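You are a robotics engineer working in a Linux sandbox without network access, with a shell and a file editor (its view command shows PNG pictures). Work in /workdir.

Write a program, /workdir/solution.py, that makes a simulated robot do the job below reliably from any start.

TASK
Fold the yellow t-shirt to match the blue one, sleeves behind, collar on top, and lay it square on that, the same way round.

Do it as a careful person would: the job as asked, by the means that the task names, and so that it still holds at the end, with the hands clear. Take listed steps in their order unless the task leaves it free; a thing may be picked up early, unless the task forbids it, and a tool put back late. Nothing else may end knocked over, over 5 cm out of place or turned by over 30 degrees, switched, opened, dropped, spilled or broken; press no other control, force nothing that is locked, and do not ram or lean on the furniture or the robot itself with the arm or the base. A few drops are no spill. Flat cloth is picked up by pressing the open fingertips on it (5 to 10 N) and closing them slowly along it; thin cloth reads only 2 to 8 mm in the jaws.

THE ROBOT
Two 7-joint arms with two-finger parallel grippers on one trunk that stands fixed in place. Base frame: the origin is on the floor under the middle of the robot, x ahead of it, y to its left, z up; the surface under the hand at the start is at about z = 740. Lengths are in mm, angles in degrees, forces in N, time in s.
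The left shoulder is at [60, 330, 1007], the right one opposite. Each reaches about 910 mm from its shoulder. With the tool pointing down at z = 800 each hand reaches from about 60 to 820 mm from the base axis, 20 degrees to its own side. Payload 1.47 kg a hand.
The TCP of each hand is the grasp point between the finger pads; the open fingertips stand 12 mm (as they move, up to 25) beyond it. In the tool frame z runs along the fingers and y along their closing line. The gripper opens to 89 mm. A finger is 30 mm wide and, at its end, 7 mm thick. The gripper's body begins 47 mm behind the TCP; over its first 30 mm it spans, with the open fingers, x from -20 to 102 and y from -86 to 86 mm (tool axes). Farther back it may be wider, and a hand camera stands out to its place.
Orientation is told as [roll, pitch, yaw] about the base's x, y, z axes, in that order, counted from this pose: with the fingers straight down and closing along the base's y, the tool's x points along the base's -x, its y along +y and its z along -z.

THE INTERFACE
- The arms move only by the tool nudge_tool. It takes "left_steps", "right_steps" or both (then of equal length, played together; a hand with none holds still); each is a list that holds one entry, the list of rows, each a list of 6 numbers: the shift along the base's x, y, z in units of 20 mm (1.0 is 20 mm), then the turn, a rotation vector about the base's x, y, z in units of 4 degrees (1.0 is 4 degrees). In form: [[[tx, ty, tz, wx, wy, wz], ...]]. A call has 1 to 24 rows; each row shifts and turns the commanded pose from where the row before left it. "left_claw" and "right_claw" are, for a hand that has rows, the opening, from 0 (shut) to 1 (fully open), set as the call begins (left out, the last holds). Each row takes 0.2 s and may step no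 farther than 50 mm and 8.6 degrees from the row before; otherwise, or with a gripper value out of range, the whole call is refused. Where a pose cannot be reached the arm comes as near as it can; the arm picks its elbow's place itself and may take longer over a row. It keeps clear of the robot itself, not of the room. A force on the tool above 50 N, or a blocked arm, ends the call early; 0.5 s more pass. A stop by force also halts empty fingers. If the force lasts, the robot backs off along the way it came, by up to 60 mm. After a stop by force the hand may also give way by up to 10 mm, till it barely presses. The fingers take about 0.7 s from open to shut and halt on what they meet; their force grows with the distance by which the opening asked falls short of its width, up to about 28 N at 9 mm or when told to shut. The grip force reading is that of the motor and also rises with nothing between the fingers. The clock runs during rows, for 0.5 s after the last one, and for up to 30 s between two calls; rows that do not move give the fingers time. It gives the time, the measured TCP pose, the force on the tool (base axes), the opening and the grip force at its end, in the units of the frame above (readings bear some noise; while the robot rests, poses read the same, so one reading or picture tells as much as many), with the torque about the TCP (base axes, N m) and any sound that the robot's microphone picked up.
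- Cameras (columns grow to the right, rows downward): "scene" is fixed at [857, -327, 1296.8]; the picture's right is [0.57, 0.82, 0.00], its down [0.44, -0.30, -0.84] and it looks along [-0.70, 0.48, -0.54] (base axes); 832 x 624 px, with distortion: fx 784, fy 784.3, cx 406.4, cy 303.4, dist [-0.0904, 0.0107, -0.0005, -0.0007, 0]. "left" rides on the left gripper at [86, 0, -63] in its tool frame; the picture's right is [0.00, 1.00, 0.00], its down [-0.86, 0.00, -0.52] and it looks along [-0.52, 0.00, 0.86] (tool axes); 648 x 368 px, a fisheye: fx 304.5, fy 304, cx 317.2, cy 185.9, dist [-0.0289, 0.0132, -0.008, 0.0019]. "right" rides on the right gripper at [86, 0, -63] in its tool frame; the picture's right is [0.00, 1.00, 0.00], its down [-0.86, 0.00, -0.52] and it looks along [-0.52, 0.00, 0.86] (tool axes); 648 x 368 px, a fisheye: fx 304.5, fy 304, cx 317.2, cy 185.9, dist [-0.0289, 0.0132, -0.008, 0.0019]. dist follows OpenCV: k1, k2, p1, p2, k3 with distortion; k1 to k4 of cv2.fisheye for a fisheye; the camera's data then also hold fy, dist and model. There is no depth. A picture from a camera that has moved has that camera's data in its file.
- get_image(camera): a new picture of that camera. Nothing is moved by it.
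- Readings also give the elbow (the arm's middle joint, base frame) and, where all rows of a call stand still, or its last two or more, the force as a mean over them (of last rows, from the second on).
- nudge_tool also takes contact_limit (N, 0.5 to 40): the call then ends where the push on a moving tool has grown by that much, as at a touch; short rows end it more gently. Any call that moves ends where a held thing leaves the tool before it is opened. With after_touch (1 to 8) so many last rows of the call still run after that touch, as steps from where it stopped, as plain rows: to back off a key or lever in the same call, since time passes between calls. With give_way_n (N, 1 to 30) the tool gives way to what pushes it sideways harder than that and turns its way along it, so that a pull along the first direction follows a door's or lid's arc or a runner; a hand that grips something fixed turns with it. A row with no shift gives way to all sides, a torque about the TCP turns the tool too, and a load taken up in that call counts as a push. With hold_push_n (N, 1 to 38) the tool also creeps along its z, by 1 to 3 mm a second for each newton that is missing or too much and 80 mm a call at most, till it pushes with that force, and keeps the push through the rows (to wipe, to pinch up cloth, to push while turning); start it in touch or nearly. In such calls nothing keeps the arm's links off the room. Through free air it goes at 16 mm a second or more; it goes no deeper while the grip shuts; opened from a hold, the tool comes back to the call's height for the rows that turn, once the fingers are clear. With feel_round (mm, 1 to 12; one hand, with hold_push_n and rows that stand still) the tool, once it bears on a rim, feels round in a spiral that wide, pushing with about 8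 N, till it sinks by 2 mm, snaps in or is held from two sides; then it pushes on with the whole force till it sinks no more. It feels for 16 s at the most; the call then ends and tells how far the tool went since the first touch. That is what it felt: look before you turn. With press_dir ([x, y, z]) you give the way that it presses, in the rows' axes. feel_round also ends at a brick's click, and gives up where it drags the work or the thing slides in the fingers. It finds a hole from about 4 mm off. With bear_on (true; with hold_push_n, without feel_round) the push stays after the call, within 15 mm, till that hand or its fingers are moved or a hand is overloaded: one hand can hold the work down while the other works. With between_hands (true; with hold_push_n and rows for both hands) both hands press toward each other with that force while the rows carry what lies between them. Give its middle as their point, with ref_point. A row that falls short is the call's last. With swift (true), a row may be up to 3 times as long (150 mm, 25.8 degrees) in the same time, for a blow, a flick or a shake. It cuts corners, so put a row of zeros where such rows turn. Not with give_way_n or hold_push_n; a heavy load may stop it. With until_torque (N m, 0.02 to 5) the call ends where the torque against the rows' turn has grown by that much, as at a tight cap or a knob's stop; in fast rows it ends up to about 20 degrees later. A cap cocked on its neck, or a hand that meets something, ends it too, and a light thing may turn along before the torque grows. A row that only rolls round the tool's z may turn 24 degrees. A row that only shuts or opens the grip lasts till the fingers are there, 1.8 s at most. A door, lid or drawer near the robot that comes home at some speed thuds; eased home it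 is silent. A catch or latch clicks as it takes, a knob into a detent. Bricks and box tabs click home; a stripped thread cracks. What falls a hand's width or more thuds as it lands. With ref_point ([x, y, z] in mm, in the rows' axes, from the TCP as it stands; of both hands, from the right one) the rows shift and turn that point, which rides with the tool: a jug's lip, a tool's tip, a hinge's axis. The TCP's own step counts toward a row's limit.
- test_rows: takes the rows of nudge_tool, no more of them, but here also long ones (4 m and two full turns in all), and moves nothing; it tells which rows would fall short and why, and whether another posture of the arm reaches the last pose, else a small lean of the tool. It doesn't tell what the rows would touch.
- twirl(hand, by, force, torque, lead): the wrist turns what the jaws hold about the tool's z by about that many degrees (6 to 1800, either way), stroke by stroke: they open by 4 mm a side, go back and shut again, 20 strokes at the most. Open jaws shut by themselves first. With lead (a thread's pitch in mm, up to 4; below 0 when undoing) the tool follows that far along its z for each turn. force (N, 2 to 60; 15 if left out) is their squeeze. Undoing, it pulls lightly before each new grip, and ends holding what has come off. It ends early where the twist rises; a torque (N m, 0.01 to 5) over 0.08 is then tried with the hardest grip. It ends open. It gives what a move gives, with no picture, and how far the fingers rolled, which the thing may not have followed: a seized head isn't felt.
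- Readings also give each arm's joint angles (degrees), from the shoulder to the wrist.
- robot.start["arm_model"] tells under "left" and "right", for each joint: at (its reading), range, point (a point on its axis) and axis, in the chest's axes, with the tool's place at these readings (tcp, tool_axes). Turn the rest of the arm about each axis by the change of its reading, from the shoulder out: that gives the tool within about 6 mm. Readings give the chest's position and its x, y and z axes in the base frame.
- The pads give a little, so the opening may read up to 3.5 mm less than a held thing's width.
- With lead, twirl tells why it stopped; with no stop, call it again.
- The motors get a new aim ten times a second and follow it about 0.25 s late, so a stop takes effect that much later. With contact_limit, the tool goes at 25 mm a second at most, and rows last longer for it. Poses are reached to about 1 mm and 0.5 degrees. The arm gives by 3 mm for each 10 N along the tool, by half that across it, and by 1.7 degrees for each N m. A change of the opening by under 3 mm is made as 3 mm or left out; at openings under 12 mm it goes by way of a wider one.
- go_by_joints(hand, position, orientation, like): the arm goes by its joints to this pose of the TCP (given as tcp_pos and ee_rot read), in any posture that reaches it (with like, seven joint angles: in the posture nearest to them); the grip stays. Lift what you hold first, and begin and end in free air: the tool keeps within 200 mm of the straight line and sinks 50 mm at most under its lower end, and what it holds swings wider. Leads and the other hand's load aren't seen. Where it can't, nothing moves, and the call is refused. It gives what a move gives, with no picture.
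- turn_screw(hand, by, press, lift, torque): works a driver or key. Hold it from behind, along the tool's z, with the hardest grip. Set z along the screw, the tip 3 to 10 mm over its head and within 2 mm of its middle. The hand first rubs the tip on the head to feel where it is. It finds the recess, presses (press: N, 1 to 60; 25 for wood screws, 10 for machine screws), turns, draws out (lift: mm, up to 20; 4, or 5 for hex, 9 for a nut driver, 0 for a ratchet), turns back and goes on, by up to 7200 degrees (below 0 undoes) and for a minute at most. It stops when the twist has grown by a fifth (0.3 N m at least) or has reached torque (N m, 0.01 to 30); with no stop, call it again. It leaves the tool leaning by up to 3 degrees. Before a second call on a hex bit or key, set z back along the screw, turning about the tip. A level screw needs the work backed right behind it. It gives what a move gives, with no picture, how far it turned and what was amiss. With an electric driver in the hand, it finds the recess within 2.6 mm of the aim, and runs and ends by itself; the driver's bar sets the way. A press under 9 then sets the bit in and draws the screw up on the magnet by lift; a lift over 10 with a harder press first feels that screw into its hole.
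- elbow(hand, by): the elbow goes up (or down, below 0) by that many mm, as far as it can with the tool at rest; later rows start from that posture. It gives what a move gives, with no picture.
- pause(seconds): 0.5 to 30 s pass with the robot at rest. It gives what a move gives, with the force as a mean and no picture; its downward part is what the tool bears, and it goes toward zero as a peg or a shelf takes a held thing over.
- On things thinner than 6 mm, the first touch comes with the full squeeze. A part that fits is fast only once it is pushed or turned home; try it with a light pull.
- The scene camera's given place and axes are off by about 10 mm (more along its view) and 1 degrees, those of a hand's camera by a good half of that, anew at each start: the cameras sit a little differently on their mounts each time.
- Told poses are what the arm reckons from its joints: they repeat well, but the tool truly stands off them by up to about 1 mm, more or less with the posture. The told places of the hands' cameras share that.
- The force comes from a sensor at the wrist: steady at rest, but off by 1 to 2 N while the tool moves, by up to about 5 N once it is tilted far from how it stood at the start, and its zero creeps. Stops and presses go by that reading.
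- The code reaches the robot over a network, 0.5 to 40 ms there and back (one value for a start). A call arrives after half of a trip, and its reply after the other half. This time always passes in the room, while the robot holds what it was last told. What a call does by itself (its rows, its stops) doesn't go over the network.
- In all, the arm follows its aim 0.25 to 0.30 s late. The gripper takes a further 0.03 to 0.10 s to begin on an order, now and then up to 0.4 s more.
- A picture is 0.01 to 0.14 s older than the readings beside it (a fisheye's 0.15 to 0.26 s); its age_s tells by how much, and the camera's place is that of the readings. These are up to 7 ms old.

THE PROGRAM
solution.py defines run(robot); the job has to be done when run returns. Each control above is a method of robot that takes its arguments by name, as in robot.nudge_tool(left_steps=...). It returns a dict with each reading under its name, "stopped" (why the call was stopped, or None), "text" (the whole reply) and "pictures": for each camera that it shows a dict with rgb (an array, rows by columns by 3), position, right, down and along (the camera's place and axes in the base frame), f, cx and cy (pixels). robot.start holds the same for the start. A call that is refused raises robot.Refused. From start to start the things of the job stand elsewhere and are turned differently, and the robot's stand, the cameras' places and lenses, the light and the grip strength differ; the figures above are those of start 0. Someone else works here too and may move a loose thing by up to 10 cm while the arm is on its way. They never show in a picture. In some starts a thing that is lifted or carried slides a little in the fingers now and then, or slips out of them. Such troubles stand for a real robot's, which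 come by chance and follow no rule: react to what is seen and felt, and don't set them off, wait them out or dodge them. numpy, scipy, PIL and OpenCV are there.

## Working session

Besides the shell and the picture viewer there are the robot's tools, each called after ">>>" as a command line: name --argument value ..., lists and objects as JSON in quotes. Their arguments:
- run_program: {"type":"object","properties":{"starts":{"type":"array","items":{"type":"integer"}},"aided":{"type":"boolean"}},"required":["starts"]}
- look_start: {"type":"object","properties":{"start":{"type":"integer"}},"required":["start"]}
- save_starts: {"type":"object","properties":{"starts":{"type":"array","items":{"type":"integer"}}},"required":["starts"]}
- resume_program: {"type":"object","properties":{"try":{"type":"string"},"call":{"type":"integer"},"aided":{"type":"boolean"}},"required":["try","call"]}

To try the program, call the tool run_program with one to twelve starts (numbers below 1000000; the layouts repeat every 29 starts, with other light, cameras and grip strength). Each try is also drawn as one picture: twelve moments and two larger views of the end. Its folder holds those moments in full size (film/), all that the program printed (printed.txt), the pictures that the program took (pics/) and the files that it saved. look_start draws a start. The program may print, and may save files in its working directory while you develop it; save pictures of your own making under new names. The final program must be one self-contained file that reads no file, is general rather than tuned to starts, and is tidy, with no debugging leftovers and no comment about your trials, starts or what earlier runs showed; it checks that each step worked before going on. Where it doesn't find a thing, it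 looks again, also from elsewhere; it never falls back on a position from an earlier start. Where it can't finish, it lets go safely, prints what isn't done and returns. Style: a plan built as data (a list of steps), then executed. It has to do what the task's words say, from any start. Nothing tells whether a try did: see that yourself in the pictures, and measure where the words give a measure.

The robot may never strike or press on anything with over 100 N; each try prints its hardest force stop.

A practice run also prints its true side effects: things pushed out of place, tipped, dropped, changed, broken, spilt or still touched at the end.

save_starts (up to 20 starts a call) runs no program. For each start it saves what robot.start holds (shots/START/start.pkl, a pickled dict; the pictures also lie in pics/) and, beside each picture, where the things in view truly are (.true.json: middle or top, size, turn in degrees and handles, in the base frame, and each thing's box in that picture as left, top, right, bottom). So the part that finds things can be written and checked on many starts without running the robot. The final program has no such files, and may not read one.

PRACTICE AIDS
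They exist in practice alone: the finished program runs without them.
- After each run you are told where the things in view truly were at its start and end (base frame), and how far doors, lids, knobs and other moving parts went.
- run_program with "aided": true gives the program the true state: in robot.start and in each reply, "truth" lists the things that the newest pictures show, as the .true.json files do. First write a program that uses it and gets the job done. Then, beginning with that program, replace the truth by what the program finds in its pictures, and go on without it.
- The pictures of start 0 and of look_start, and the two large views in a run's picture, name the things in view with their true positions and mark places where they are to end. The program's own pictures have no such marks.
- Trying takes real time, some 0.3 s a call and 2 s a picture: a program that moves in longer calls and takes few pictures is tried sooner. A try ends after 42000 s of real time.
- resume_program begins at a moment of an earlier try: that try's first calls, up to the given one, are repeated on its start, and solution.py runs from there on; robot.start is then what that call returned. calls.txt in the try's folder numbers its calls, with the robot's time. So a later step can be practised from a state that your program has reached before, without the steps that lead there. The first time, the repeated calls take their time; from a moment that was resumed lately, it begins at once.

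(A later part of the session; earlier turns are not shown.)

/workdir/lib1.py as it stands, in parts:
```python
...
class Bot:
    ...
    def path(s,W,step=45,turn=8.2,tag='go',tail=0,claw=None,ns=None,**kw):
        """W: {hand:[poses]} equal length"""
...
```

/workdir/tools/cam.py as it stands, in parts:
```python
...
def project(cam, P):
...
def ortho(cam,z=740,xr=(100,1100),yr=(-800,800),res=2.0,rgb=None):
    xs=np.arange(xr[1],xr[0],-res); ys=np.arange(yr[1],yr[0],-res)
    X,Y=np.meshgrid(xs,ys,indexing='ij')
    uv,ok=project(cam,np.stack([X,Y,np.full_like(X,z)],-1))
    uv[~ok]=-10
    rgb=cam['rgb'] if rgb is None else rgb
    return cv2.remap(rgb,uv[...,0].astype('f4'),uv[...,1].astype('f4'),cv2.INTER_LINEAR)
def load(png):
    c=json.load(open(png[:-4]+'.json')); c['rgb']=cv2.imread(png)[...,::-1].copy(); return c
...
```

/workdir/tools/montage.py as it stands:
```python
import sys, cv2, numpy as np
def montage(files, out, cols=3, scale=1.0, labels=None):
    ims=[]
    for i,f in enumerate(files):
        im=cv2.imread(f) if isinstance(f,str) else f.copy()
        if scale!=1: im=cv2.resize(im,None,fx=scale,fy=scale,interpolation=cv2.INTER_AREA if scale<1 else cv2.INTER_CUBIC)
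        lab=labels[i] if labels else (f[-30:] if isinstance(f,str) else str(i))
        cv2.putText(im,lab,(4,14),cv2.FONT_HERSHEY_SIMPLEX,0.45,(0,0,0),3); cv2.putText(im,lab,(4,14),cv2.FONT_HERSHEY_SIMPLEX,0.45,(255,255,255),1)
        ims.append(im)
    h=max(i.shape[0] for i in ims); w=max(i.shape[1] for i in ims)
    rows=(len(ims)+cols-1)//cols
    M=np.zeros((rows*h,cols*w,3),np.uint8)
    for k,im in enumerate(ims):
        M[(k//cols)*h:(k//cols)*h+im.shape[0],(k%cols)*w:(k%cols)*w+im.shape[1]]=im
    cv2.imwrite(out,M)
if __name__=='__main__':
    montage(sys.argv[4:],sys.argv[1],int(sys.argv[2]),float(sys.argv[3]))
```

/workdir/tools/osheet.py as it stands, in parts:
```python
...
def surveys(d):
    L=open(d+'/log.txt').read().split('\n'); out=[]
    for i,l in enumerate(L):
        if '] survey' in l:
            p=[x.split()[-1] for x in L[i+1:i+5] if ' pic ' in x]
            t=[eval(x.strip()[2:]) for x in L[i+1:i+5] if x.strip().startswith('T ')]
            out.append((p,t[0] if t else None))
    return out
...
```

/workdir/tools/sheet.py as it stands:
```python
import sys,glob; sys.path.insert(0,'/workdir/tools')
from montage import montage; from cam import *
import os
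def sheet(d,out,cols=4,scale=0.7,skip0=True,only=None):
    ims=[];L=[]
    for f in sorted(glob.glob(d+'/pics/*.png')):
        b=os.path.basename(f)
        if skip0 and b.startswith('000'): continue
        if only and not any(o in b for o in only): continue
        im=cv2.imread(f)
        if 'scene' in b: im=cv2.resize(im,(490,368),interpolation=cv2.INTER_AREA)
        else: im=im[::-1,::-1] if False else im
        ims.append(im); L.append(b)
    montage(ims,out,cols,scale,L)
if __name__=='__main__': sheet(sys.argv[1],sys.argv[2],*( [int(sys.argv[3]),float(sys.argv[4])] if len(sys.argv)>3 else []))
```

```bash
mkdir -p /workdir/exp && cd /workdir && cat > exp/cal.py <<'E'
import sys,glob,json,time; sys.path.insert(0,'/workdir/tools')
from cam import *
from scipy.spatial.transform import Rotation as Rot
from scipy.optimize import least_squares
def frame(c): return np.array([c['right'],c['down'],c['along']]).T
def feats(c,res=1.25,xr=(150,1050),yr=(-700,800)):
    im=ortho(c,745,xr,yr,res); g=cv2.cvtColor(im,cv2.COLOR_RGB2GRAY)
    pm=np.full(c['rgb'].shape[:2],255,'u1'); pm[235:]=0; pm[:3]=0; pm[:,:25]=0; pm[:,-25:]=0
    m=ortho(c,745,xr,yr,res,rgb=pm); m=cv2.erode(m,np.ones((15,15),'u1'))
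    k,d=cv2.SIFT_create(1500,contrastThreshold=0.012).detectAndCompute(g,m)
    p=np.array([x.pt for x in k]); P=np.c_[xr[1]-p[:,1]*res,yr[1]-p[:,0]*res,np.full(len(p),745.)]
    return P,d
def calibrate(cams,hands,verbose=True):
    F=[feats(c) for c in cams]; M=[]
    for i in range(len(cams)):
        for j in range(i):
            (P,d),(Q,e)=F[i],F[j]
            near=(np.linalg.norm(P[:,None,:2]-Q[None,:,:2],axis=2)<70).astype('u1')
            for m in cv2.BFMatcher().knnMatch(d,e,2,mask=near):
                if len(m)==2 and m[0].distance<0.7*m[1].distance: M.append((i,j,*P[m[0].queryIdx],*Q[m[0].trainIdx]))
    M=np.array(M); I,J=M[:,0].astype(int),M[:,1].astype(int)
    C=np.array([c['position'] for c in cams]); A=np.array([frame(c) for c in cams]); hands=np.array(hands)
    def loc(I,P): v=np.einsum('nji,nj->ni',A[I],P-C[I]); return v/np.linalg.norm(v,axis=1)[:,None]
    a,b=loc(I,M[:,2:5]),loc(J,M[:,5:8])
    def rays(x):
        x=x.reshape(2,6); Rm=Rot.from_rotvec(x[:,3:]*np.radians(.5)).as_matrix()
        A2=A@Rm[hands]; C2=C+np.einsum('nij,nj->ni',A,x[hands,:3]*4)
        return C2[I],np.einsum('nij,nj->ni',A2[I],a),C2[J],np.einsum('nij,nj->ni',A2[J],b)
    def gap(x):
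        c1,d1,c2,d2=rays(x); n=np.cross(d1,d2); return np.sum((c2-c1)*n,1)/np.linalg.norm(n,axis=1)
    def tri(x):
        c1,d1,c2,d2=rays(x); n=np.cross(d1,d2); t=np.sum(np.cross(c2-c1,d2)*n,1)/np.sum(n*n,1); return c1+d1*t[:,None]
    x=np.zeros(12)
    for s in (6,2,1):
        x=least_squares(lambda x:np.r_[gap(x)/s,x],x,loss='cauchy').x
    g=gap(x); P=tri(x)[np.abs(g)<1.5]
    if verbose:
        h,e=np.histogram(P[:,2],np.arange(720,800,3))
        print(len(M),'matches inl',(np.abs(g)<1.5).sum(),'med gap',np.median(np.abs(gap(np.zeros(12)))).round(2),np.median(np.abs(g)).round(2),'t',np.round(x.reshape(2,6)[:,:3]*4,1).tolist(),'r',np.round(x.reshape(2,6)[:,3:]*.5,2).tolist(),'zmode',e[np.argsort(-h)[:3]]+1.5)
    return x.reshape(2,6)*[4,4,4,.5,.5,.5]
def fix(c,x):
    c=dict(c); A=frame(c); c['position']=np.array(c['position'])+A@x[:3]; A=A@Rot.from_rotvec(x[3:],degrees=True).as_matrix()
    c['right'],c['down'],c['along']=A.T; return c
if __name__=='__main__':
  for st in (0,4,8,17,18,24):
    fs=[f for f in sorted(glob.glob(f'/workdir/runs/007_start{st}/pics/*.png')) if 'scene' not in f][:12]
    cams=[load(f) for f in fs]; hands=[int('right' in f) for f in fs]
    print(st); t=time.time()
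    calibrate(cams,hands); print(time.time()-t)
    for sub in ([0,1,2,3,4,5],[0,1,4,5,10,11],[2,3,4,5,6,7]): calibrate([cams[i] for i in sub],[hands[i] for i in sub])
E
python3 exp/cal.py
```

```text
0
1486 matches inl 492 med gap 7.0 3.63 t [[2.7, -0.7, 13.5], [2.7, 2.0, -3.2]] r [[-0.01, -0.08, 0.33], [0.35, -0.15, -0.06]] zmode [760.5 766.5 772.5]
4.117338418960571
239 matches inl 77 med gap 6.64 4.29 t [[-0.2, -1.5, 13.9], [3.7, -1.1, -0.4]] r [[-0.04, 0.28, 0.38], [0.1, -0.23, -0.11]] zmode [790.5 766.5 763.5]
248 matches inl 75 med gap 9.81 4.1 t [[6.2, 0.4, 12.8], [1.7, 2.4, -2.0]] r [[0.08, -0.38, 0.36], [0.58, 0.0, 0.2]] zmode [763.5 769.5 790.5]
334 matches inl 110 med gap 7.2 3.94 t [[1.3, 1.6, 39.9], [-1.3, 4.0, 23.4]] r [[-0.12, 0.75, 0.75], [0.05, -0.36, 0.01]] zmode [748.5 772.5 742.5]
4
1543 matches inl 576 med gap 5.13 2.94 t [[2.1, 0.7, -10.0], [1.2, 5.2, 5.5]] r [[-0.03, -0.29, -0.03], [0.1, -0.2, -0.14]] zmode [772.5 769.5 757.5]
3.8809823989868164
223 matches inl 70 med gap 8.37 4.28 t [[15.7, 6.1, 0.4], [-1.4, 2.6, 9.6]] r [[0.65, -1.27, -0.02], [-0.57, -0.04, -0.17]] zmode [763.5 721.5 751.5]
186 matches inl 61 med gap 10.29 3.88 t [[3.8, 5.7, 25.3], [3.6, 18.4, 44.2]] r [[-0.06, -0.32, 0.23], [1.02, -0.41, 0.04]] zmode [724.5 742.5 760.5]
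382 matches inl 137 med gap 6.29 3.11 t [[3.1, 2.6, 0.4], [1.3, 6.1, 15.8]] r [[-0.05, -0.16, 0.05], [-0.16, -0.37, 0.41]] zmode [766.5 769.5 763.5]
8
1552 matches inl 415 med gap 8.43 6.19 t [[2.4, 0.8, 3.8], [-1.3, -2.7, -2.2]] r [[-0.02, -0.15, -0.23], [0.28, 0.4, -0.25]] zmode [763.5 739.5 766.5]
4.329228401184082
266 matches inl 86 med gap 7.21 5.14 t [[1.0, -0.0, 10.4], [3.0, -1.7, 6.1]] r [[-0.26, 0.03, -0.11], [0.23, -0.04, -0.34]] zmode [754.5 778.5 766.5]
261 matches inl 88 med gap 6.44 4.22 t [[2.3, 5.8, 4.4], [-2.6, 3.5, -1.7]] r [[0.46, -0.08, -0.28], [0.86, 0.52, -0.21]] zmode [742.5 766.5 754.5]
383 matches inl 108 med gap 8.77 6.05 t [[4.4, 1.1, 17.5], [-2.0, 2.0, 11.9]] r [[-0.3, -0.14, -0.01], [0.32, 0.27, -0.05]] zmode [766.5 733.5 775.5]
17
1744 matches inl 639 med gap 6.9 3.22 t [[-3.6, 3.4, -1.5], [-3.7, 2.2, -5.4]] r [[0.28, -0.06, -0.2], [-0.02, -0.31, -0.15]] zmode [769.5 775.5 772.5]
3.658278703689575
261 matches inl 109 med gap 8.75 2.87 t [[0.4, -2.6, 3.1], [-8.8, -3.6, -0.7]] r [[-0.43, -0.52, -0.22], [-0.82, 0.26, 0.22]] zmode [772.5 763.5 769.5]
292 matches inl 115 med gap 7.1 3.09 t [[4.5, -6.0, -1.0], [-5.2, 4.3, -3.9]] r [[-0.7, -0.78, -0.44], [0.19, -0.14, 0.13]] zmode [778.5 772.5 775.5]
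397 matches inl 146 med gap 8.61 4.6 t [[-2.4, 3.3, -0.6], [-0.1, 1.1, -8.1]] r [[0.2, -0.24, -0.2], [-0.18, -0.53, -0.3]] zmode [775.5 769.5 754.5]
18
1321 matches inl 345 med gap 8.4 5.89 t [[0.2, -3.5, -6.7], [1.0, 1.7, -14.6]] r [[-0.09, 0.49, 0.15], [-0.03, -0.17, 0.12]] zmode [736.5 739.5 775.5]
4.5051703453063965
194 matches inl 50 med gap 11.25 5.95 t [[2.7, -7.0, -0.6], [-0.2, 5.5, -7.5]] r [[-0.76, 0.49, -0.1], [-0.05, -0.2, 0.59]] zmode [760.5 763.5 781.5]
218 matches inl 67 med gap 10.11 5.25 t [[2.7, -2.6, -1.7], [-6.0, 0.4, -10.4]] r [[-0.21, 0.33, 0.27], [-0.23, 0.34, 0.22]] zmode [745.5 742.5 754.5]
308 matches inl 84 med gap 8.48 5.12 t [[9.2, 1.9, 11.4], [-3.9, -1.7, 2.8]] r [[0.25, 0.22, -0.58], [-0.25, -0.18, -0.05]] zmode [766.5 763.5 730.5]
24
1629 matches inl 491 med gap 9.68 4.46 t [[-3.5, 3.6, -0.0], [5.8, 8.3, 4.1]] r [[-0.08, -0.3, 0.0], [0.09, -0.88, 0.05]] zmode [742.5 745.5 766.5]
4.754000186920166
268 matches inl 71 med gap 13.11 5.67 t [[1.2, -2.0, 3.1], [4.9, 12.1, 5.9]] r [[-0.87, -0.77, 0.17], [0.17, -0.79, 0.02]] zmode [772.5 754.5 769.5]
293 matches inl 95 med gap 11.13 4.99 t [[-5.9, 6.6, 4.8], [6.3, 11.9, 7.0]] r [[-0.07, -0.14, 0.47], [-0.04, -0.96, 0.12]] zmode [754.5 736.5 760.5]
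339 matches inl 99 med gap 9.6 5.04 t [[1.6, 1.5, 3.8], [2.4, 10.4, 11.6]] r [[-0.44, -0.54, -0.0], [0.41, -0.76, -0.09]] zmode [736.5 760.5 763.5]
```

```bash
cd /workdir && cat > exp/cal2.py <<'E'
import sys,glob,json,time; sys.path.insert(0,'/workdir/tools')
from cam import *
from scipy.spatial.transform import Rotation as Rot
from scipy.optimize import least_squares
from cal import frame,fix
res=1.5; xr=(150,1050); yr=(-700,800); Z=755
def prep(c):
    im=ortho(c,Z,xr,yr,res).astype('f4'); 
    pm=np.full(c['rgb'].shape[:2],255,'u1'); pm[235:]=0; pm[:3]=0; pm[:,:25]=0; pm[:,-25:]=0
    m=ortho(c,Z,xr,yr,res,rgb=pm); m=cv2.erode(m,np.ones((31,31),'u1'))
    im=np.log(cv2.GaussianBlur(im,(0,0),1)+12); im-=cv2.GaussianBlur(im,(0,0),10)
    return im,m
def calibrate(cams,hands,verbose=True):
    F=[prep(c) for c in cams]; M=[]; r=12; S=24
    for i in range(len(cams)):
        a,ma=F[i]
        for j in range(i):
            b,mb=F[j]
            if np.linalg.norm(np.subtract(cams[i]['position'],cams[j]['position']))<40: continue
            pts=cv2.goodFeaturesToTrack(a[...,0].copy(),120,0.01,10,mask=ma&mb,blockSize=11)
            for u,v in (pts.reshape(-1,2).astype(int) if pts is not None else []):
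                if min(u,v)<r+S or v>=a.shape[0]-r-S or u>=a.shape[1]-r-S: continue
                s=cv2.matchTemplate(b[v-r-S:v+r+S+1,u-r-S:u+r+S+1],a[v-r:v+r+1,u-r:u+r+1],cv2.TM_CCOEFF_NORMED)
                y,x=np.unravel_index(s.argmax(),s.shape); p=s[y,x]
                if p<0.8 or not(0<x<2*S and 0<y<2*S): continue
                dx=(s[y,x-1]-s[y,x+1])/(2*(s[y,x-1]-2*p+s[y,x+1])); dy=(s[y-1,x]-s[y+1,x])/(2*(s[y-1,x]-2*p+s[y+1,x]))
                s[max(y-3,0):y+4,max(x-3,0):x+4]=-1
                if s.max()>p-0.06: continue
                M.append((i,j,xr[1]-v*res,yr[1]-u*res,Z,xr[1]-(v+y+dy-S)*res,yr[1]-(u+x+dx-S)*res,Z))
    M=np.array(M); I,J=M[:,0].astype(int),M[:,1].astype(int)
    C=np.array([c['position'] for c in cams]); A=np.array([frame(c) for c in cams]); hands=np.array(hands)
    def loc(I,P): v=np.einsum('nji,nj->ni',A[I],P-C[I]); return v/np.linalg.norm(v,axis=1)[:,None]
    a,b=loc(I,M[:,2:5]),loc(J,M[:,5:8])
    def rays(x):
        x=x.reshape(2,6); Rm=Rot.from_rotvec(x[:,3:]*np.radians(.5)).as_matrix()
        A2=A@Rm[hands]; C2=C+np.einsum('nij,nj->ni',A,x[hands,:3]*4)
        return C2[I],np.einsum('nij,nj->ni',A2[I],a),C2[J],np.einsum('nij,nj->ni',A2[J],b)
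    def gap(x):
        c1,d1,c2,d2=rays(x); n=np.cross(d1,d2); return np.sum((c2-c1)*n,1)/np.linalg.norm(n,axis=1)
    def tri(x):
        c1,d1,c2,d2=rays(x); n=np.cross(d1,d2); t=np.sum(np.cross(c2-c1,d2)*n,1)/np.sum(n*n,1); return c1+d1*t[:,None]
    x=np.zeros(12)
    for s in (6,2,1):
        x=least_squares(lambda x:np.r_[gap(x)/s,x],x,loss='cauchy').x
    g=gap(x); P=tri(x)[np.abs(g)<1.5]
    if verbose:
        h,e=np.histogram(P[:,2],np.arange(720,800,3))
        print(len(M),'inl',(np.abs(g)<1.5).sum(),'gap',np.median(np.abs(gap(np.zeros(12)))).round(2),np.median(np.abs(g)).round(2),'t',np.round(x.reshape(2,6)[:,:3]*4,1).tolist(),'r',np.round(x.reshape(2,6)[:,3:]*.5,2).tolist(),'z',e[np.argsort(-h)[:3]]+1.5)
    return x.reshape(2,6)*[4,4,4,.5,.5,.5]
if __name__=='__main__':
  for st in (0,4,8,17,18,24):
    fs=[f for f in sorted(glob.glob(f'/workdir/runs/007_start{st}/pics/*.png')) if 'scene' not in f][:12]
    cams=[load(f) for f in fs]; hands=[int('right' in f) for f in fs]
    print(st); t=time.time()
    calibrate(cams,hands); print(time.time()-t)
    for sub in ([0,1,2,3,4,5],[0,1,4,5,10,11],[2,3,4,5,6,7]): calibrate([cams[i] for i in sub],[hands[i] for i in sub])
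E
cd exp && python3 cal2.py
```

```text
0
608 inl 396 gap 2.36 0.98 t [[3.1, 0.0, 11.9], [2.2, 2.3, -3.5]] r [[0.07, -0.13, 0.38], [0.41, -0.09, -0.04]] z [772.5 775.5 748.5]
11.673631191253662
169 inl 108 gap 2.79 1.04 t [[2.3, 1.5, 11.2], [2.1, -1.1, -0.8]] r [[0.17, -0.08, 0.4], [-0.07, -0.08, -0.19]] z [772.5 757.5 775.5]
102 inl 72 gap 3.63 0.69 t [[2.1, 0.2, 11.9], [2.9, -0.3, -3.7]] r [[0.03, -0.03, 0.41], [0.15, -0.14, 0.12]] z [772.5 748.5 769.5]
165 inl 96 gap 2.56 1.12 t [[4.8, 1.4, 15.6], [2.4, 1.4, -1.5]] r [[0.2, -0.17, 0.44], [0.16, -0.1, -0.22]] z [769.5 757.5 754.5]
4
563 inl 382 gap 2.82 0.83 t [[2.2, -1.0, -11.8], [1.6, 5.0, 2.8]] r [[-0.24, -0.34, 0.09], [0.09, -0.19, -0.19]] z [775.5 772.5 778.5]
11.1589994430542
134 inl 106 gap 2.51 0.68 t [[2.3, 0.4, -11.7], [2.2, 6.8, -0.5]] r [[-0.14, -0.34, 0.05], [0.28, -0.2, -0.19]] z [775.5 778.5 754.5]
54 inl 41 gap 3.51 0.49 t [[-0.1, 0.8, -12.7], [-0.0, 7.7, 0.5]] r [[-0.01, -0.08, -0.11], [0.35, -0.01, -0.23]] z [778.5 775.5 754.5]
194 inl 155 gap 2.73 0.59 t [[3.7, 1.0, -6.1], [2.4, 12.7, 7.7]] r [[-0.13, -0.35, 0.04], [0.67, -0.4, 0.28]] z [772.5 769.5 766.5]
8
445 inl 275 gap 3.11 0.98 t [[1.8, 1.4, 6.3], [-1.3, -3.0, -0.5]] r [[0.04, -0.07, -0.24], [0.27, 0.4, -0.31]] z [742.5 745.5 772.5]
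12.096672773361206
127 inl 79 gap 3.69 0.8 t [[0.4, 4.5, 7.6], [-0.9, -2.0, 0.5]] r [[0.3, 0.04, -0.24], [0.29, 0.39, -0.3]] z [739.5 742.5 754.5]
96 inl 64 gap 3.28 0.76 t [[-0.6, 2.6, 5.2], [-0.8, -3.4, -0.7]] r [[0.14, 0.16, -0.29], [0.18, 0.34, -0.42]] z [775.5 739.5 742.5]
135 inl 99 gap 2.87 0.66 t [[4.4, 0.8, 11.9], [-1.8, -5.8, 2.4]] r [[-0.14, -0.25, -0.27], [-0.22, 0.47, -0.28]] z [733.5 763.5 742.5]
17
466 inl 324 gap 5.18 0.9 t [[-2.5, 3.9, -2.4], [-5.8, 2.2, -5.8]] r [[0.28, -0.18, -0.02], [-0.04, -0.12, -0.4]] z [775.5 778.5 772.5]
7.857547283172607
113 inl 87 gap 7.2 0.61 t [[-2.2, 4.5, -1.4], [-6.8, 0.5, -4.4]] r [[0.34, -0.26, 0.01], [-0.25, -0.01, -0.1]] z [775.5 778.5 772.5]
94 inl 77 gap 5.44 0.6 t [[-2.7, 1.8, -3.8], [-6.2, 2.3, -6.0]] r [[0.1, -0.15, -0.16], [-0.02, -0.04, -0.44]] z [778.5 775.5 772.5]
132 inl 106 gap 7.37 0.44 t [[-0.6, 6.3, -3.2], [-4.5, 1.0, -4.6]] r [[0.58, -0.44, -0.17], [-0.37, -0.16, -0.04]] z [775.5 778.5 772.5]
18
505 inl 326 gap 4.13 0.98 t [[-1.9, -6.4, -5.1], [2.3, 1.8, -13.5]] r [[-0.43, 0.69, 0.12], [-0.01, -0.31, -0.01]] z [772.5 775.5 739.5]
10.618752479553223
155 inl 102 gap 5.39 0.82 t [[-1.6, -6.0, -5.1], [2.3, 0.1, -12.1]] r [[-0.41, 0.68, 0.12], [-0.23, -0.29, -0.01]] z [775.5 772.5 739.5]
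118 inl 83 gap 5.15 0.66 t [[-0.6, -4.2, -4.7], [2.3, 1.6, -12.6]] r [[-0.25, 0.57, 0.27], [-0.03, -0.28, 0.14]] z [775.5 772.5 739.5]
126 inl 83 gap 4.51 0.68 t [[1.8, -1.0, -1.2], [6.2, 0.5, -11.3]] r [[-0.03, 0.63, -0.01], [-0.38, -0.64, -0.11]] z [769.5 772.5 742.5]
24
416 inl 245 gap 6.95 1.17 t [[-1.0, -1.1, -2.4], [4.0, 8.9, 4.8]] r [[-0.86, -0.57, 0.04], [0.19, -0.75, -0.11]] z [775.5 745.5 751.5]
9.495816230773926
108 inl 60 gap 8.05 1.23 t [[-4.1, 0.1, -4.8], [1.6, 7.6, 6.1]] r [[-0.66, -0.32, 0.06], [0.18, -0.58, -0.14]] z [739.5 766.5 760.5]
94 inl 71 gap 10.26 0.77 t [[-0.4, 1.8, -2.5], [1.1, 8.0, 5.1]] r [[-0.54, -0.63, 0.14], [0.17, -0.58, 0.09]] z [769.5 766.5 745.5]
118 inl 76 gap 4.07 0.89 t [[3.8, -2.9, -3.9], [7.3, 12.2, 2.2]] r [[-0.81, -0.98, 0.16], [0.69, -1.0, 0.0]] z [751.5 748.5 754.5]
```

```bash
cd /workdir/exp && cat > stereo.py <<'E'
import sys,glob,json,time; sys.path.insert(0,'/workdir/tools')
from cam import *; from montage import montage; from osheet import surveys
import cal2; from cal import fix
xr=(220,860); yr=(-180,500); res=2.0
def sweep(cams,zs=np.arange(728,820,3.)):
    pre=[]
    for c in cams:
        im=np.log(cv2.GaussianBlur(c['rgb'].astype('f4'),(0,0),0.7)+12); im=(im-cv2.GaussianBlur(im,(0,0),5)); pre.append(im)
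    S=[]
    for z in zs:
        a,b=[ortho(c,z,xr,yr,res,rgb=p) for c,p in zip(cams,pre)]
        g=lambda x:cv2.GaussianBlur(x.sum(2),(0,0),3.5)
        S.append(g(a*b)/np.sqrt((g(a*a)+2e-4)*(g(b*b)+2e-4)))
    S=np.array(S); S=np.array([cv2.GaussianBlur(s,(0,0),2) for s in S]); return zs[S.argmax(0)],S.max(0)
ims=[]
for d in ['../runs/006_start9','../runs/006_start11']:
    sv=surveys(d); cams=[load(d+'/pics/000_left.png'),load(d+'/pics/000_right.png')]+[load(d+'/pics/'+p) for p in sv[0][0]]
    x=cal2.calibrate(cams,[0,1,0,1])
    for p,t in sv:
        cs=[fix(load(d+'/pics/'+f),x[i]) for i,f in enumerate(p)]
        t0=time.time(); Z,Q=sweep(cs); print(time.time()-t0)
        ims+=[ortho(cs[0],745,xr,yr,res)[...,::-1].copy(),cv2.applyColorMap(np.clip((Z-730)*3.5,0,255).astype('u1'),cv2.COLORMAP_TURBO)*(Q>0.4)[...,None].astype('u1')]
montage(ims,'../view/o.jpg',4,1,['']*len(ims))
E
python3 stereo.py
```

```text
53 inl 37 gap 3.44 0.74 t [[2.2, 2.7, 2.8], [-1.3, -2.3, -2.3]] r [[0.03, 0.17, 0.76], [-0.19, 0.04, -0.16]] z [772.5 775.5 769.5]
0.5238158702850342
0.6032712459564209
0.6797125339508057
0.6441969871520996
28 inl 20 gap 6.77 0.43 t [[5.3, -0.2, 16.0], [8.0, 3.2, 0.1]] r [[-1.01, 0.24, 0.23], [0.3, -0.07, 0.38]] z [745.5 760.5 748.5]
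0.6476702690124512
0.6317141056060791
0.6131060123443604
0.6042726039886475
```

View /workdir/view/o.jpg

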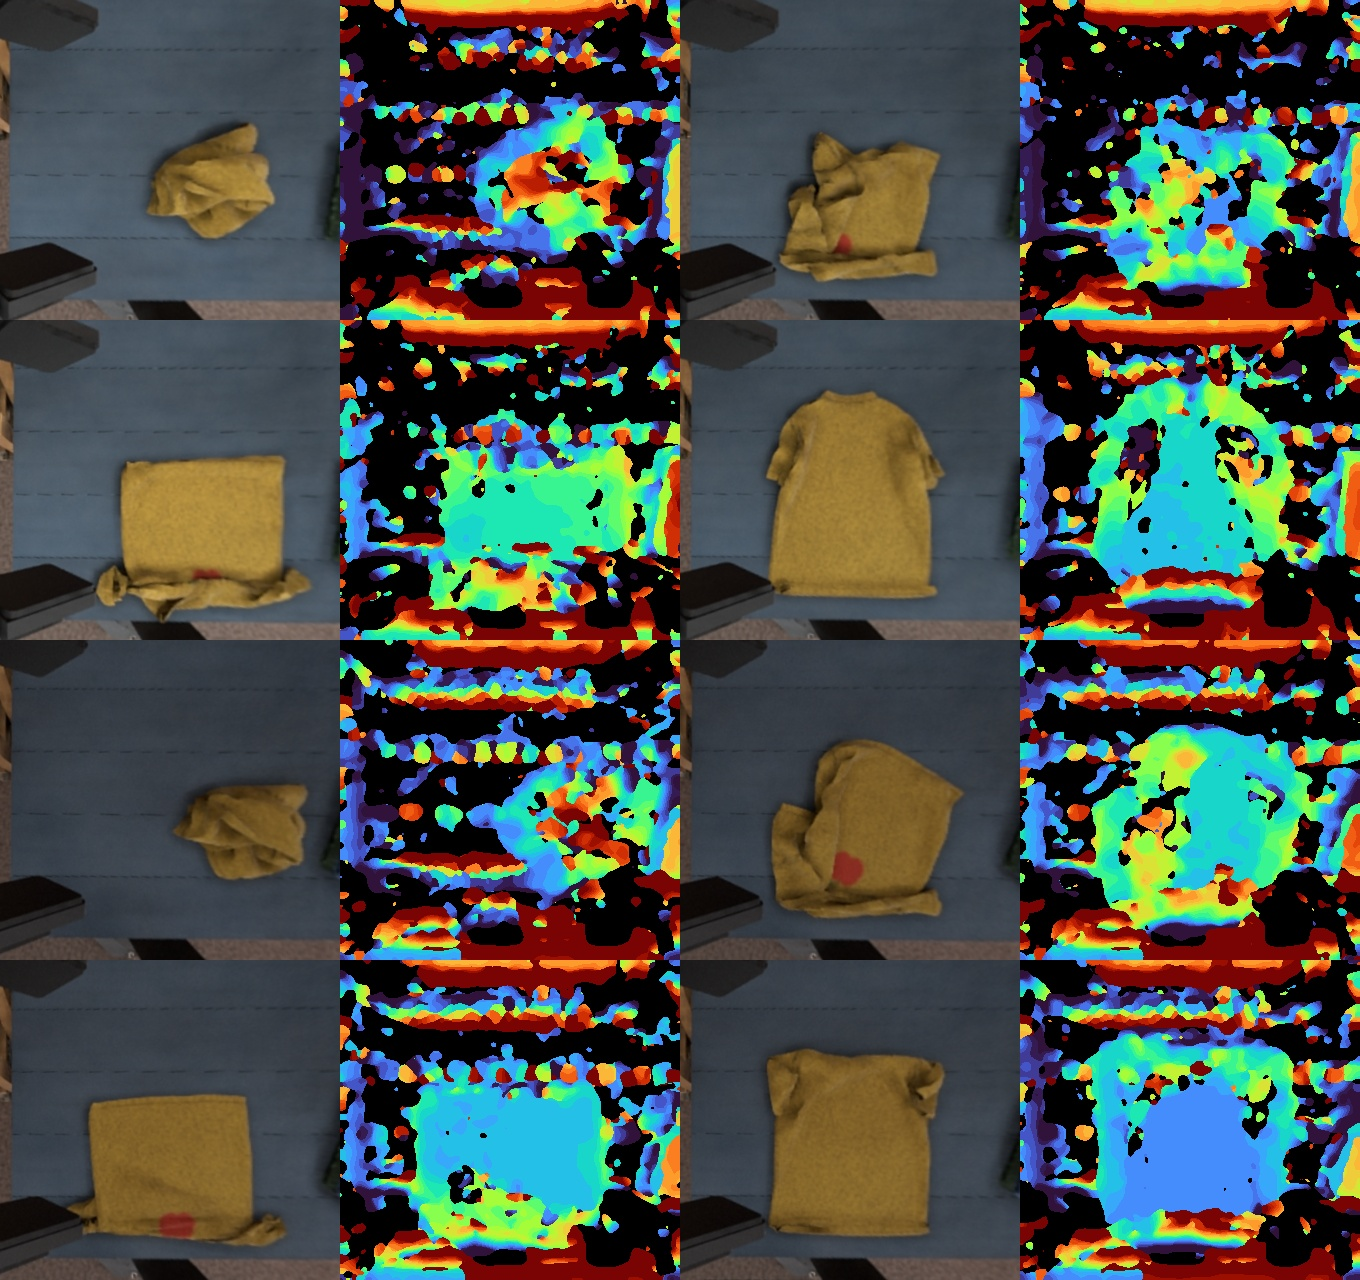

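```bash
cd /workdir
python3 - <<'E'
import sys,json,pickle; sys.path.insert(0,'tools')
from cam import *; from montage import montage
ims=[];L=[]
for n in range(29):
    s=pickle.load(open(f'shots/{n}/start.pkl','rb'))
    T={}
    for c in('left','right','scene'):
        for t in json.load(open(f'shots/{n}/pics/000_{c}.true.json'))['things']: T[t['name']]=t
    p=T['folded blue t-shirt']; y=T['yellow t-shirt']
    print(n,'pile',p['centre'][:2],p['yaw']+90,'heap',y['centre'][:2],[k for k in T if 't-shirt' not in k])
    xr=(150,1050); yr=(-650,850)
    o=[ortho(s['pictures'][c],740,xr,yr,6) for c in('scene','left','right')]
    im=o[0].copy()
    for c in('left','right'):
        cam=s['pictures'][c]; pm=np.full((368,648),255,'u1'); pm[240:]=0; pm[:,:20]=0; pm[:,-20:]=0
        m=ortho(cam,740,xr,yr,6,rgb=pm)>200; im[m]=ortho(cam,740,xr,yr,6)[m]
    im=im[...,::-1].copy()
    for sy in(330,-330): cv2.circle(im,(int((850-sy)/6),int((1050-60)/6)),int(820/6),(255,255,255),1)
    ims.append(im); L.append(str(n))
montage(ims,'view/o.jpg',5,1,L)
E
```

```text
0 pile [552.0, -238.0] -26.0 heap [525.0, 89.0] []
1 pile [508.0, -228.0] -27.0 heap [490.0, 69.0] []
2 pile [584.0, -102.0] 0.0 heap [601.0, 139.0] []
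3 pile [533.0, -388.0] -10.0 heap [586.0, -35.0] []
4 pile [570.0, 16.0] -28.0 heap [552.0, 238.0] []
5 pile [463.0, -223.0] -8.0 heap [474.0, 136.0] []
6 pile [638.0, -192.0] 28.0 heap [609.0, 119.0] []
7 pile [589.0, -148.0] 30.0 heap [622.0, 155.0] []
8 pile [494.0, -379.0] 3.0 heap [493.0, -56.0] []
9 pile [465.0, -253.0] -8.0 heap [498.0, 78.0] []
10 pile [559.0, -288.0] -5.0 heap [461.0, 65.0] []
11 pile [463.0, -257.0] -20.0 heap [487.0, 11.0] []
12 pile [446.0, -332.0] -15.0 heap [495.0, -65.0] []
13 pile [544.0, -167.0] -21.0 heap [453.0, 136.0] []
14 pile [471.0, -257.0] 0.0 heap [469.0, 110.0] []
15 pile [571.0, -155.0] 18.0 heap [610.0, 197.0] []
16 pile [598.0, -318.0] -2.0 heap [507.0, -21.0] []
17 pile [461.0, 20.0] 17.0 heap [377.0, 361.0] []
18 pile [619.0, -328.0] -26.0 heap [478.0, -27.0] []
19 pile [476.0, -143.0] 11.0 heap [397.0, 72.0] []
20 pile [434.0, -356.0] -24.0 heap [479.0, -66.0] []
21 pile [488.0, -273.0] -6.0 heap [507.0, 125.0] []
22 pile [495.0, -266.0] 2.0 heap [565.0, 8.0] []
23 pile [421.0, -223.0] 6.0 heap [502.0, 34.0] []
24 pile [546.0, -421.0] -10.0 heap [489.0, -6.0] []
25 pile [450.0, -257.0] 2.0 heap [558.0, 128.0] []
26 pile [539.0, -267.0] -10.0 heap [526.0, -4.0] []
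27 pile [489.0, -380.0] 10.0 heap [533.0, -47.0] []
28 pile [528.0, -285.0] -32.0 heap [406.0, 37.0] []
```

View /workdir/view/o.jpg

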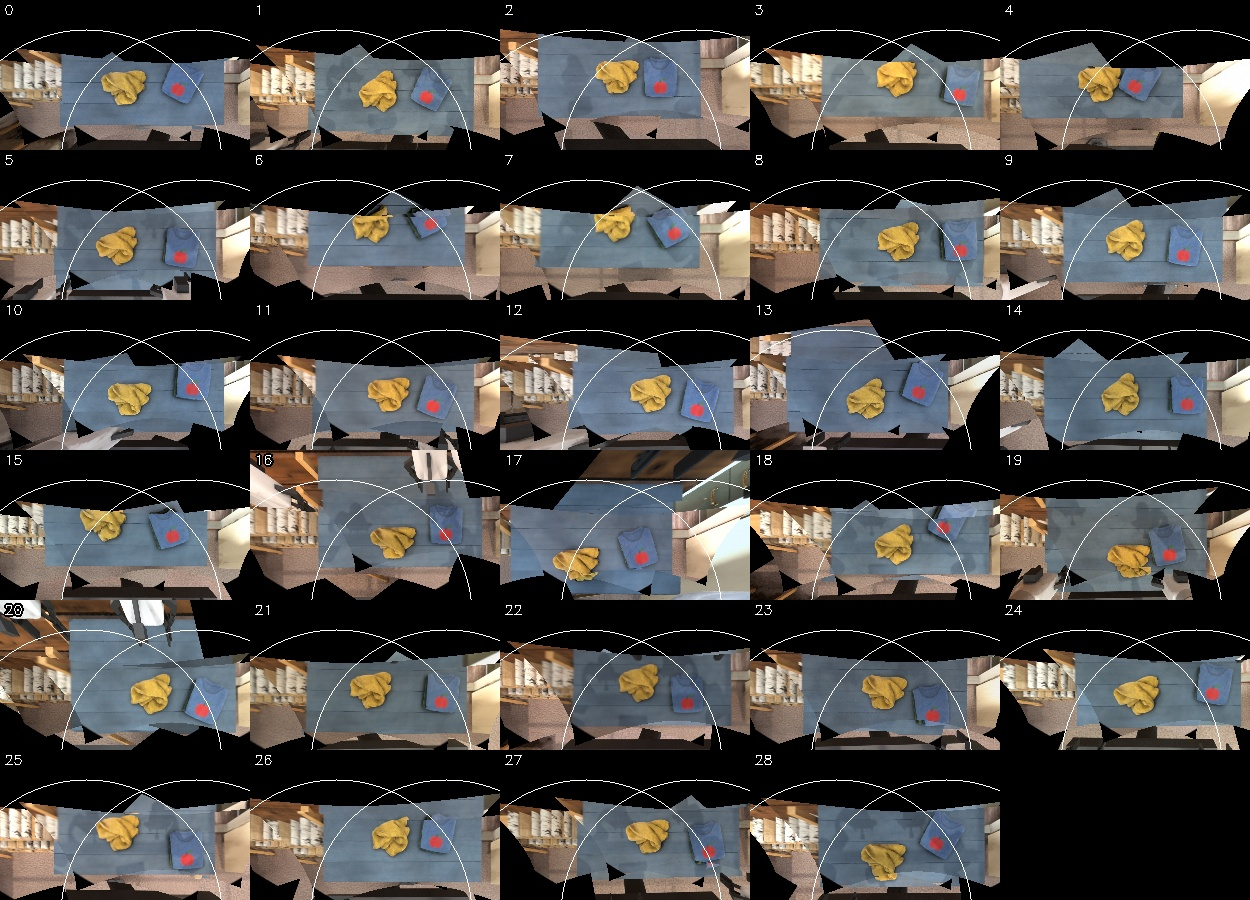

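```bash
cd /workdir && python3 tools/sheet.py runs/007_start24 view/s.jpg 3 0.7 && cat runs/006_start9/calls.txt | tail -5; ls runs/007_start24/film
```

```text
45 78.3 s nudge_tool
46 79.5 s nudge_tool
47 82.0 s nudge_tool
48 82.0 s get_image
49 82.1 s get_image
00_0s.png
01_0s.png
02_7s.png
03_7s.png
04_7s.png
05_13s.png
06_13s.png
07_22s.png
08_22s.png
09_22s.png
10_23s.png
11_23s.png
```

View /workdir/view/s.jpg

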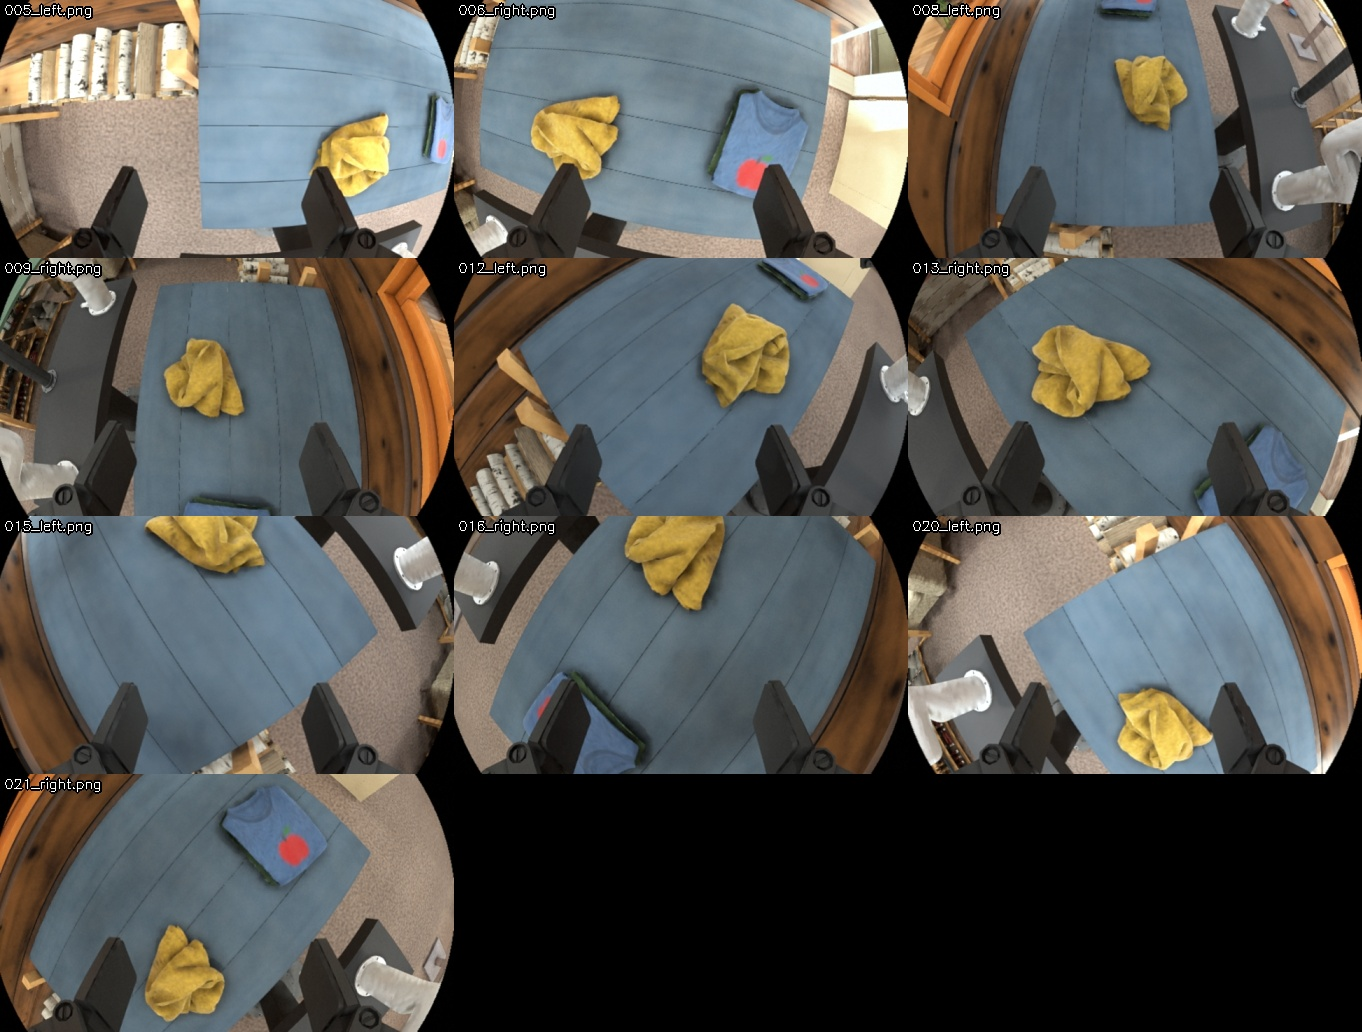

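```bash
cd /workdir && python3 - <<'E'
import sys,json,pickle; sys.path.insert(0,'tools')
from cam import *; from montage import montage
ims=[]
def at(cam,P):
    uv,ok=project(cam,np.array(P,float)); uv=uv.astype(int); 
    ok&=(uv[:,0]>20)&(uv[:,0]<620)&(uv[:,1]>5)&(uv[:,1]<235)
    if ok.sum()<3: return None
    c=np.median(cam['rgb'][uv[ok,1],uv[ok,0]],0)+4.; return c
f=lambda c:'      -         ' if c is None else '%3d %5.2f %5.2f '%(c[1],np.log(c[0]/c[1]),np.log(c[1]/c[2]))
g=np.mgrid[-1:1.1:.25,-1:1.1:.25].reshape(2,-1).T
for n in range(0,32):
    s=pickle.load(open(f'shots/{n}/start.pkl','rb')); T={}
    for c in('left','right','scene'):
        for t in json.load(open(f'shots/{n}/pics/000_{c}.true.json'))['things']: T[t['name']]=t
    p=np.array(T['folded blue t-shirt']['centre']); y=np.array(T['yellow t-shirt']['centre']); a=np.radians(T['folded blue t-shirt']['yaw']+90)
    c=s['pictures']['right']; l=s['pictures']['left']
    print('%2d'%n,'yel',f(at(l,np.c_[y[:2]+g*40,np.full(len(g),780)])),'blue',f(at(c,np.c_[p[:2]+g*55,np.full(len(g),776)])),'apple',f(at(c,np.c_[p[:2]-63*np.array([np.cos(a),np.sin(a)])+g*10,np.full(len(g),776)])),'tableR',f(at(c,np.c_[p[:2]+g*250,np.full(len(g),740)])),'tableL',f(at(l,np.c_[y[:2]+[0,220]+g*80,np.full(len(g),740)])))
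    if n%4==0:
        lg=np.log(cv2.GaussianBlur(c['rgb'].astype('f4'),(0,0),1)+4)
        ims+=[c['rgb'][...,::-1].copy(),cv2.applyColorMap(np.clip((lg[...,2]-lg[...,1])*250+100,0,255).astype('u1'),cv2.COLORMAP_TURBO)]
montage(ims,'view/o.jpg',4,0.5,['']*len(ims))
E
```

```text
 0 yel 160  0.18  0.74  blue 115 -0.22 -0.29  apple  73  1.03 -0.04  tableR 123 -0.16 -0.17  tableL 118 -0.19 -0.16 
 1 yel 193  0.25  0.88  blue 120 -0.10 -0.19  apple  78  1.08  0.08  tableR 121 -0.12 -0.06  tableL 126 -0.10 -0.04 
 2 yel 153  0.27  0.75  blue 120 -0.16 -0.26  apple  70  1.09  0.00  tableR 123 -0.11 -0.09  tableL 104 -0.10 -0.12 
 3 yel 162  0.24  0.78  blue 139 -0.11 -0.15  apple  84  1.05  0.09  tableR 134 -0.07  0.05  tableL 126 -0.14 -0.06 
 4 yel       -          blue 116 -0.15 -0.24  apple  70  1.08  0.04  tableR 120 -0.09 -0.03  tableL 109 -0.14 -0.08 
 5 yel 171  0.22  0.78  blue 107 -0.17 -0.26  apple  75  1.07  0.01  tableR 113 -0.10 -0.12  tableL 121 -0.14 -0.11 
 6 yel 153  0.27  0.81  blue 109  0.21 -0.17  apple  80  0.98 -0.01  tableR 124 -0.11 -0.14  tableL 113 -0.11 -0.10 
 7 yel 167  0.25  0.79  blue 126 -0.14 -0.24  apple  82  0.99  0.02  tableR 133 -0.15 -0.07  tableL 109 -0.11 -0.10 
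 8 yel 176  0.29  0.84  blue 123 -0.18 -0.22  apple  79  0.98  0.01  tableR 128 -0.13 -0.02  tableL 119 -0.06 -0.06 
 9 yel 155  0.21  0.78  blue 133 -0.23 -0.26  apple  83  1.01  0.00  tableR 138 -0.16 -0.13  tableL 114 -0.16 -0.12 
10 yel 146  0.21  0.75  blue 125 -0.20 -0.29  apple  79  0.95 -0.05  tableR 126 -0.21 -0.16  tableL  98 -0.15 -0.15 
11 yel 128  0.24  0.81  blue 123 -0.14 -0.23  apple  79  1.10  0.04  tableR 124 -0.05 -0.07  tableL  96 -0.11 -0.14 
12 yel 159  0.20  0.71  blue 129 -0.21 -0.30  apple  83  1.05 -0.05  tableR 130 -0.16 -0.15  tableL 118 -0.16 -0.14 
13 yel 164  0.19  0.71  blue 110 -0.20 -0.32  apple  70  0.99 -0.07  tableR 114 -0.14 -0.19  tableL 112 -0.16 -0.18 
14 yel 160  0.21  0.74  blue 115 -0.25 -0.30  apple  74  0.97 -0.03  tableR 119 -0.18 -0.13  tableL 113 -0.16 -0.14 
15 yel 140  0.19  0.69  blue 123 -0.23 -0.27  apple  77  0.99 -0.01  tableR 128 -0.18 -0.13  tableL 132 -0.19 -0.13 
16 yel 154  0.25  0.79  blue  99 -0.16 -0.27  apple  63  1.10  0.02  tableR 108 -0.11 -0.11  tableL 122 -0.12 -0.10 
17 yel 157  0.17  0.71  blue 116 -0.16 -0.27  apple  73  1.08  0.00  tableR 113 -0.10 -0.12  tableL 124 -0.21 -0.20 
18 yel 189  0.23  0.81  blue 120 -0.11 -0.08  apple  67  1.00  0.02  tableR 115 -0.14 -0.09  tableL 135 -0.11 -0.10 
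19 yel 169  0.24  0.84  blue  98 -0.11 -0.19  apple  72  1.12  0.10  tableR 106 -0.01 -0.00  tableL 124 -0.11 -0.04 
20 yel 129  0.25  0.85  blue 139 -0.22 -0.23  apple  90  0.99  0.02  tableR 135 -0.16 -0.09  tableL  92 -0.13 -0.07 
21 yel 153  0.22  0.84  blue 119 -0.16 -0.18  apple  74  1.04  0.07  tableR 111 -0.11 -0.04  tableL 109 -0.16 -0.08 
22 yel 183  0.26  0.80  blue  89 -0.16 -0.26  apple  53  1.09  0.00  tableR  94 -0.13 -0.11  tableL 119 -0.13 -0.10 
23 yel 169  0.20  0.80  blue  99 -0.19 -0.26  apple  63  1.08  0.02  tableR 101 -0.12 -0.07  tableL 117 -0.16 -0.13 
24 yel 193  0.18  0.79  blue 124 -0.22 -0.23  apple  77  1.04  0.04  tableR 119 -0.16 -0.07  tableL 138 -0.18 -0.13 
25 yel 207  0.22  0.79  blue 117 -0.18 -0.26  apple  84  1.05  0.02  tableR 126 -0.09 -0.08  tableL 134 -0.12 -0.12 
26 yel 177  0.24  0.78  blue 122 -0.20 -0.24  apple  78  1.00  0.03  tableR 130 -0.14 -0.12  tableL 125 -0.12 -0.10 
27 yel 158  0.24  0.83  blue 102 -0.19 -0.26  apple  68  1.05  0.03  tableR 106 -0.14 -0.11  tableL 107 -0.14 -0.09 
28 yel 167  0.20  0.77  blue  98 -0.19 -0.30  apple  60  1.06 -0.05  tableR 101 -0.15 -0.16  tableL 133 -0.16 -0.14 
29 yel 155  0.25  0.85  blue 115 -0.17 -0.21  apple  72  1.01  0.04  tableR 125 -0.16 -0.06  tableL 109 -0.13 -0.08 
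30 yel 165  0.16  0.76  blue 118 -0.11 -0.25  apple  72  1.09  0.00  tableR 119 -0.10 -0.13  tableL 113 -0.22 -0.16 
31 yel 171  0.16  0.76  blue 119 -0.27 -0.28  apple  74  0.96 -0.03  tableR 121 -0.19 -0.13  tableL 126 -0.21 -0.15 
```

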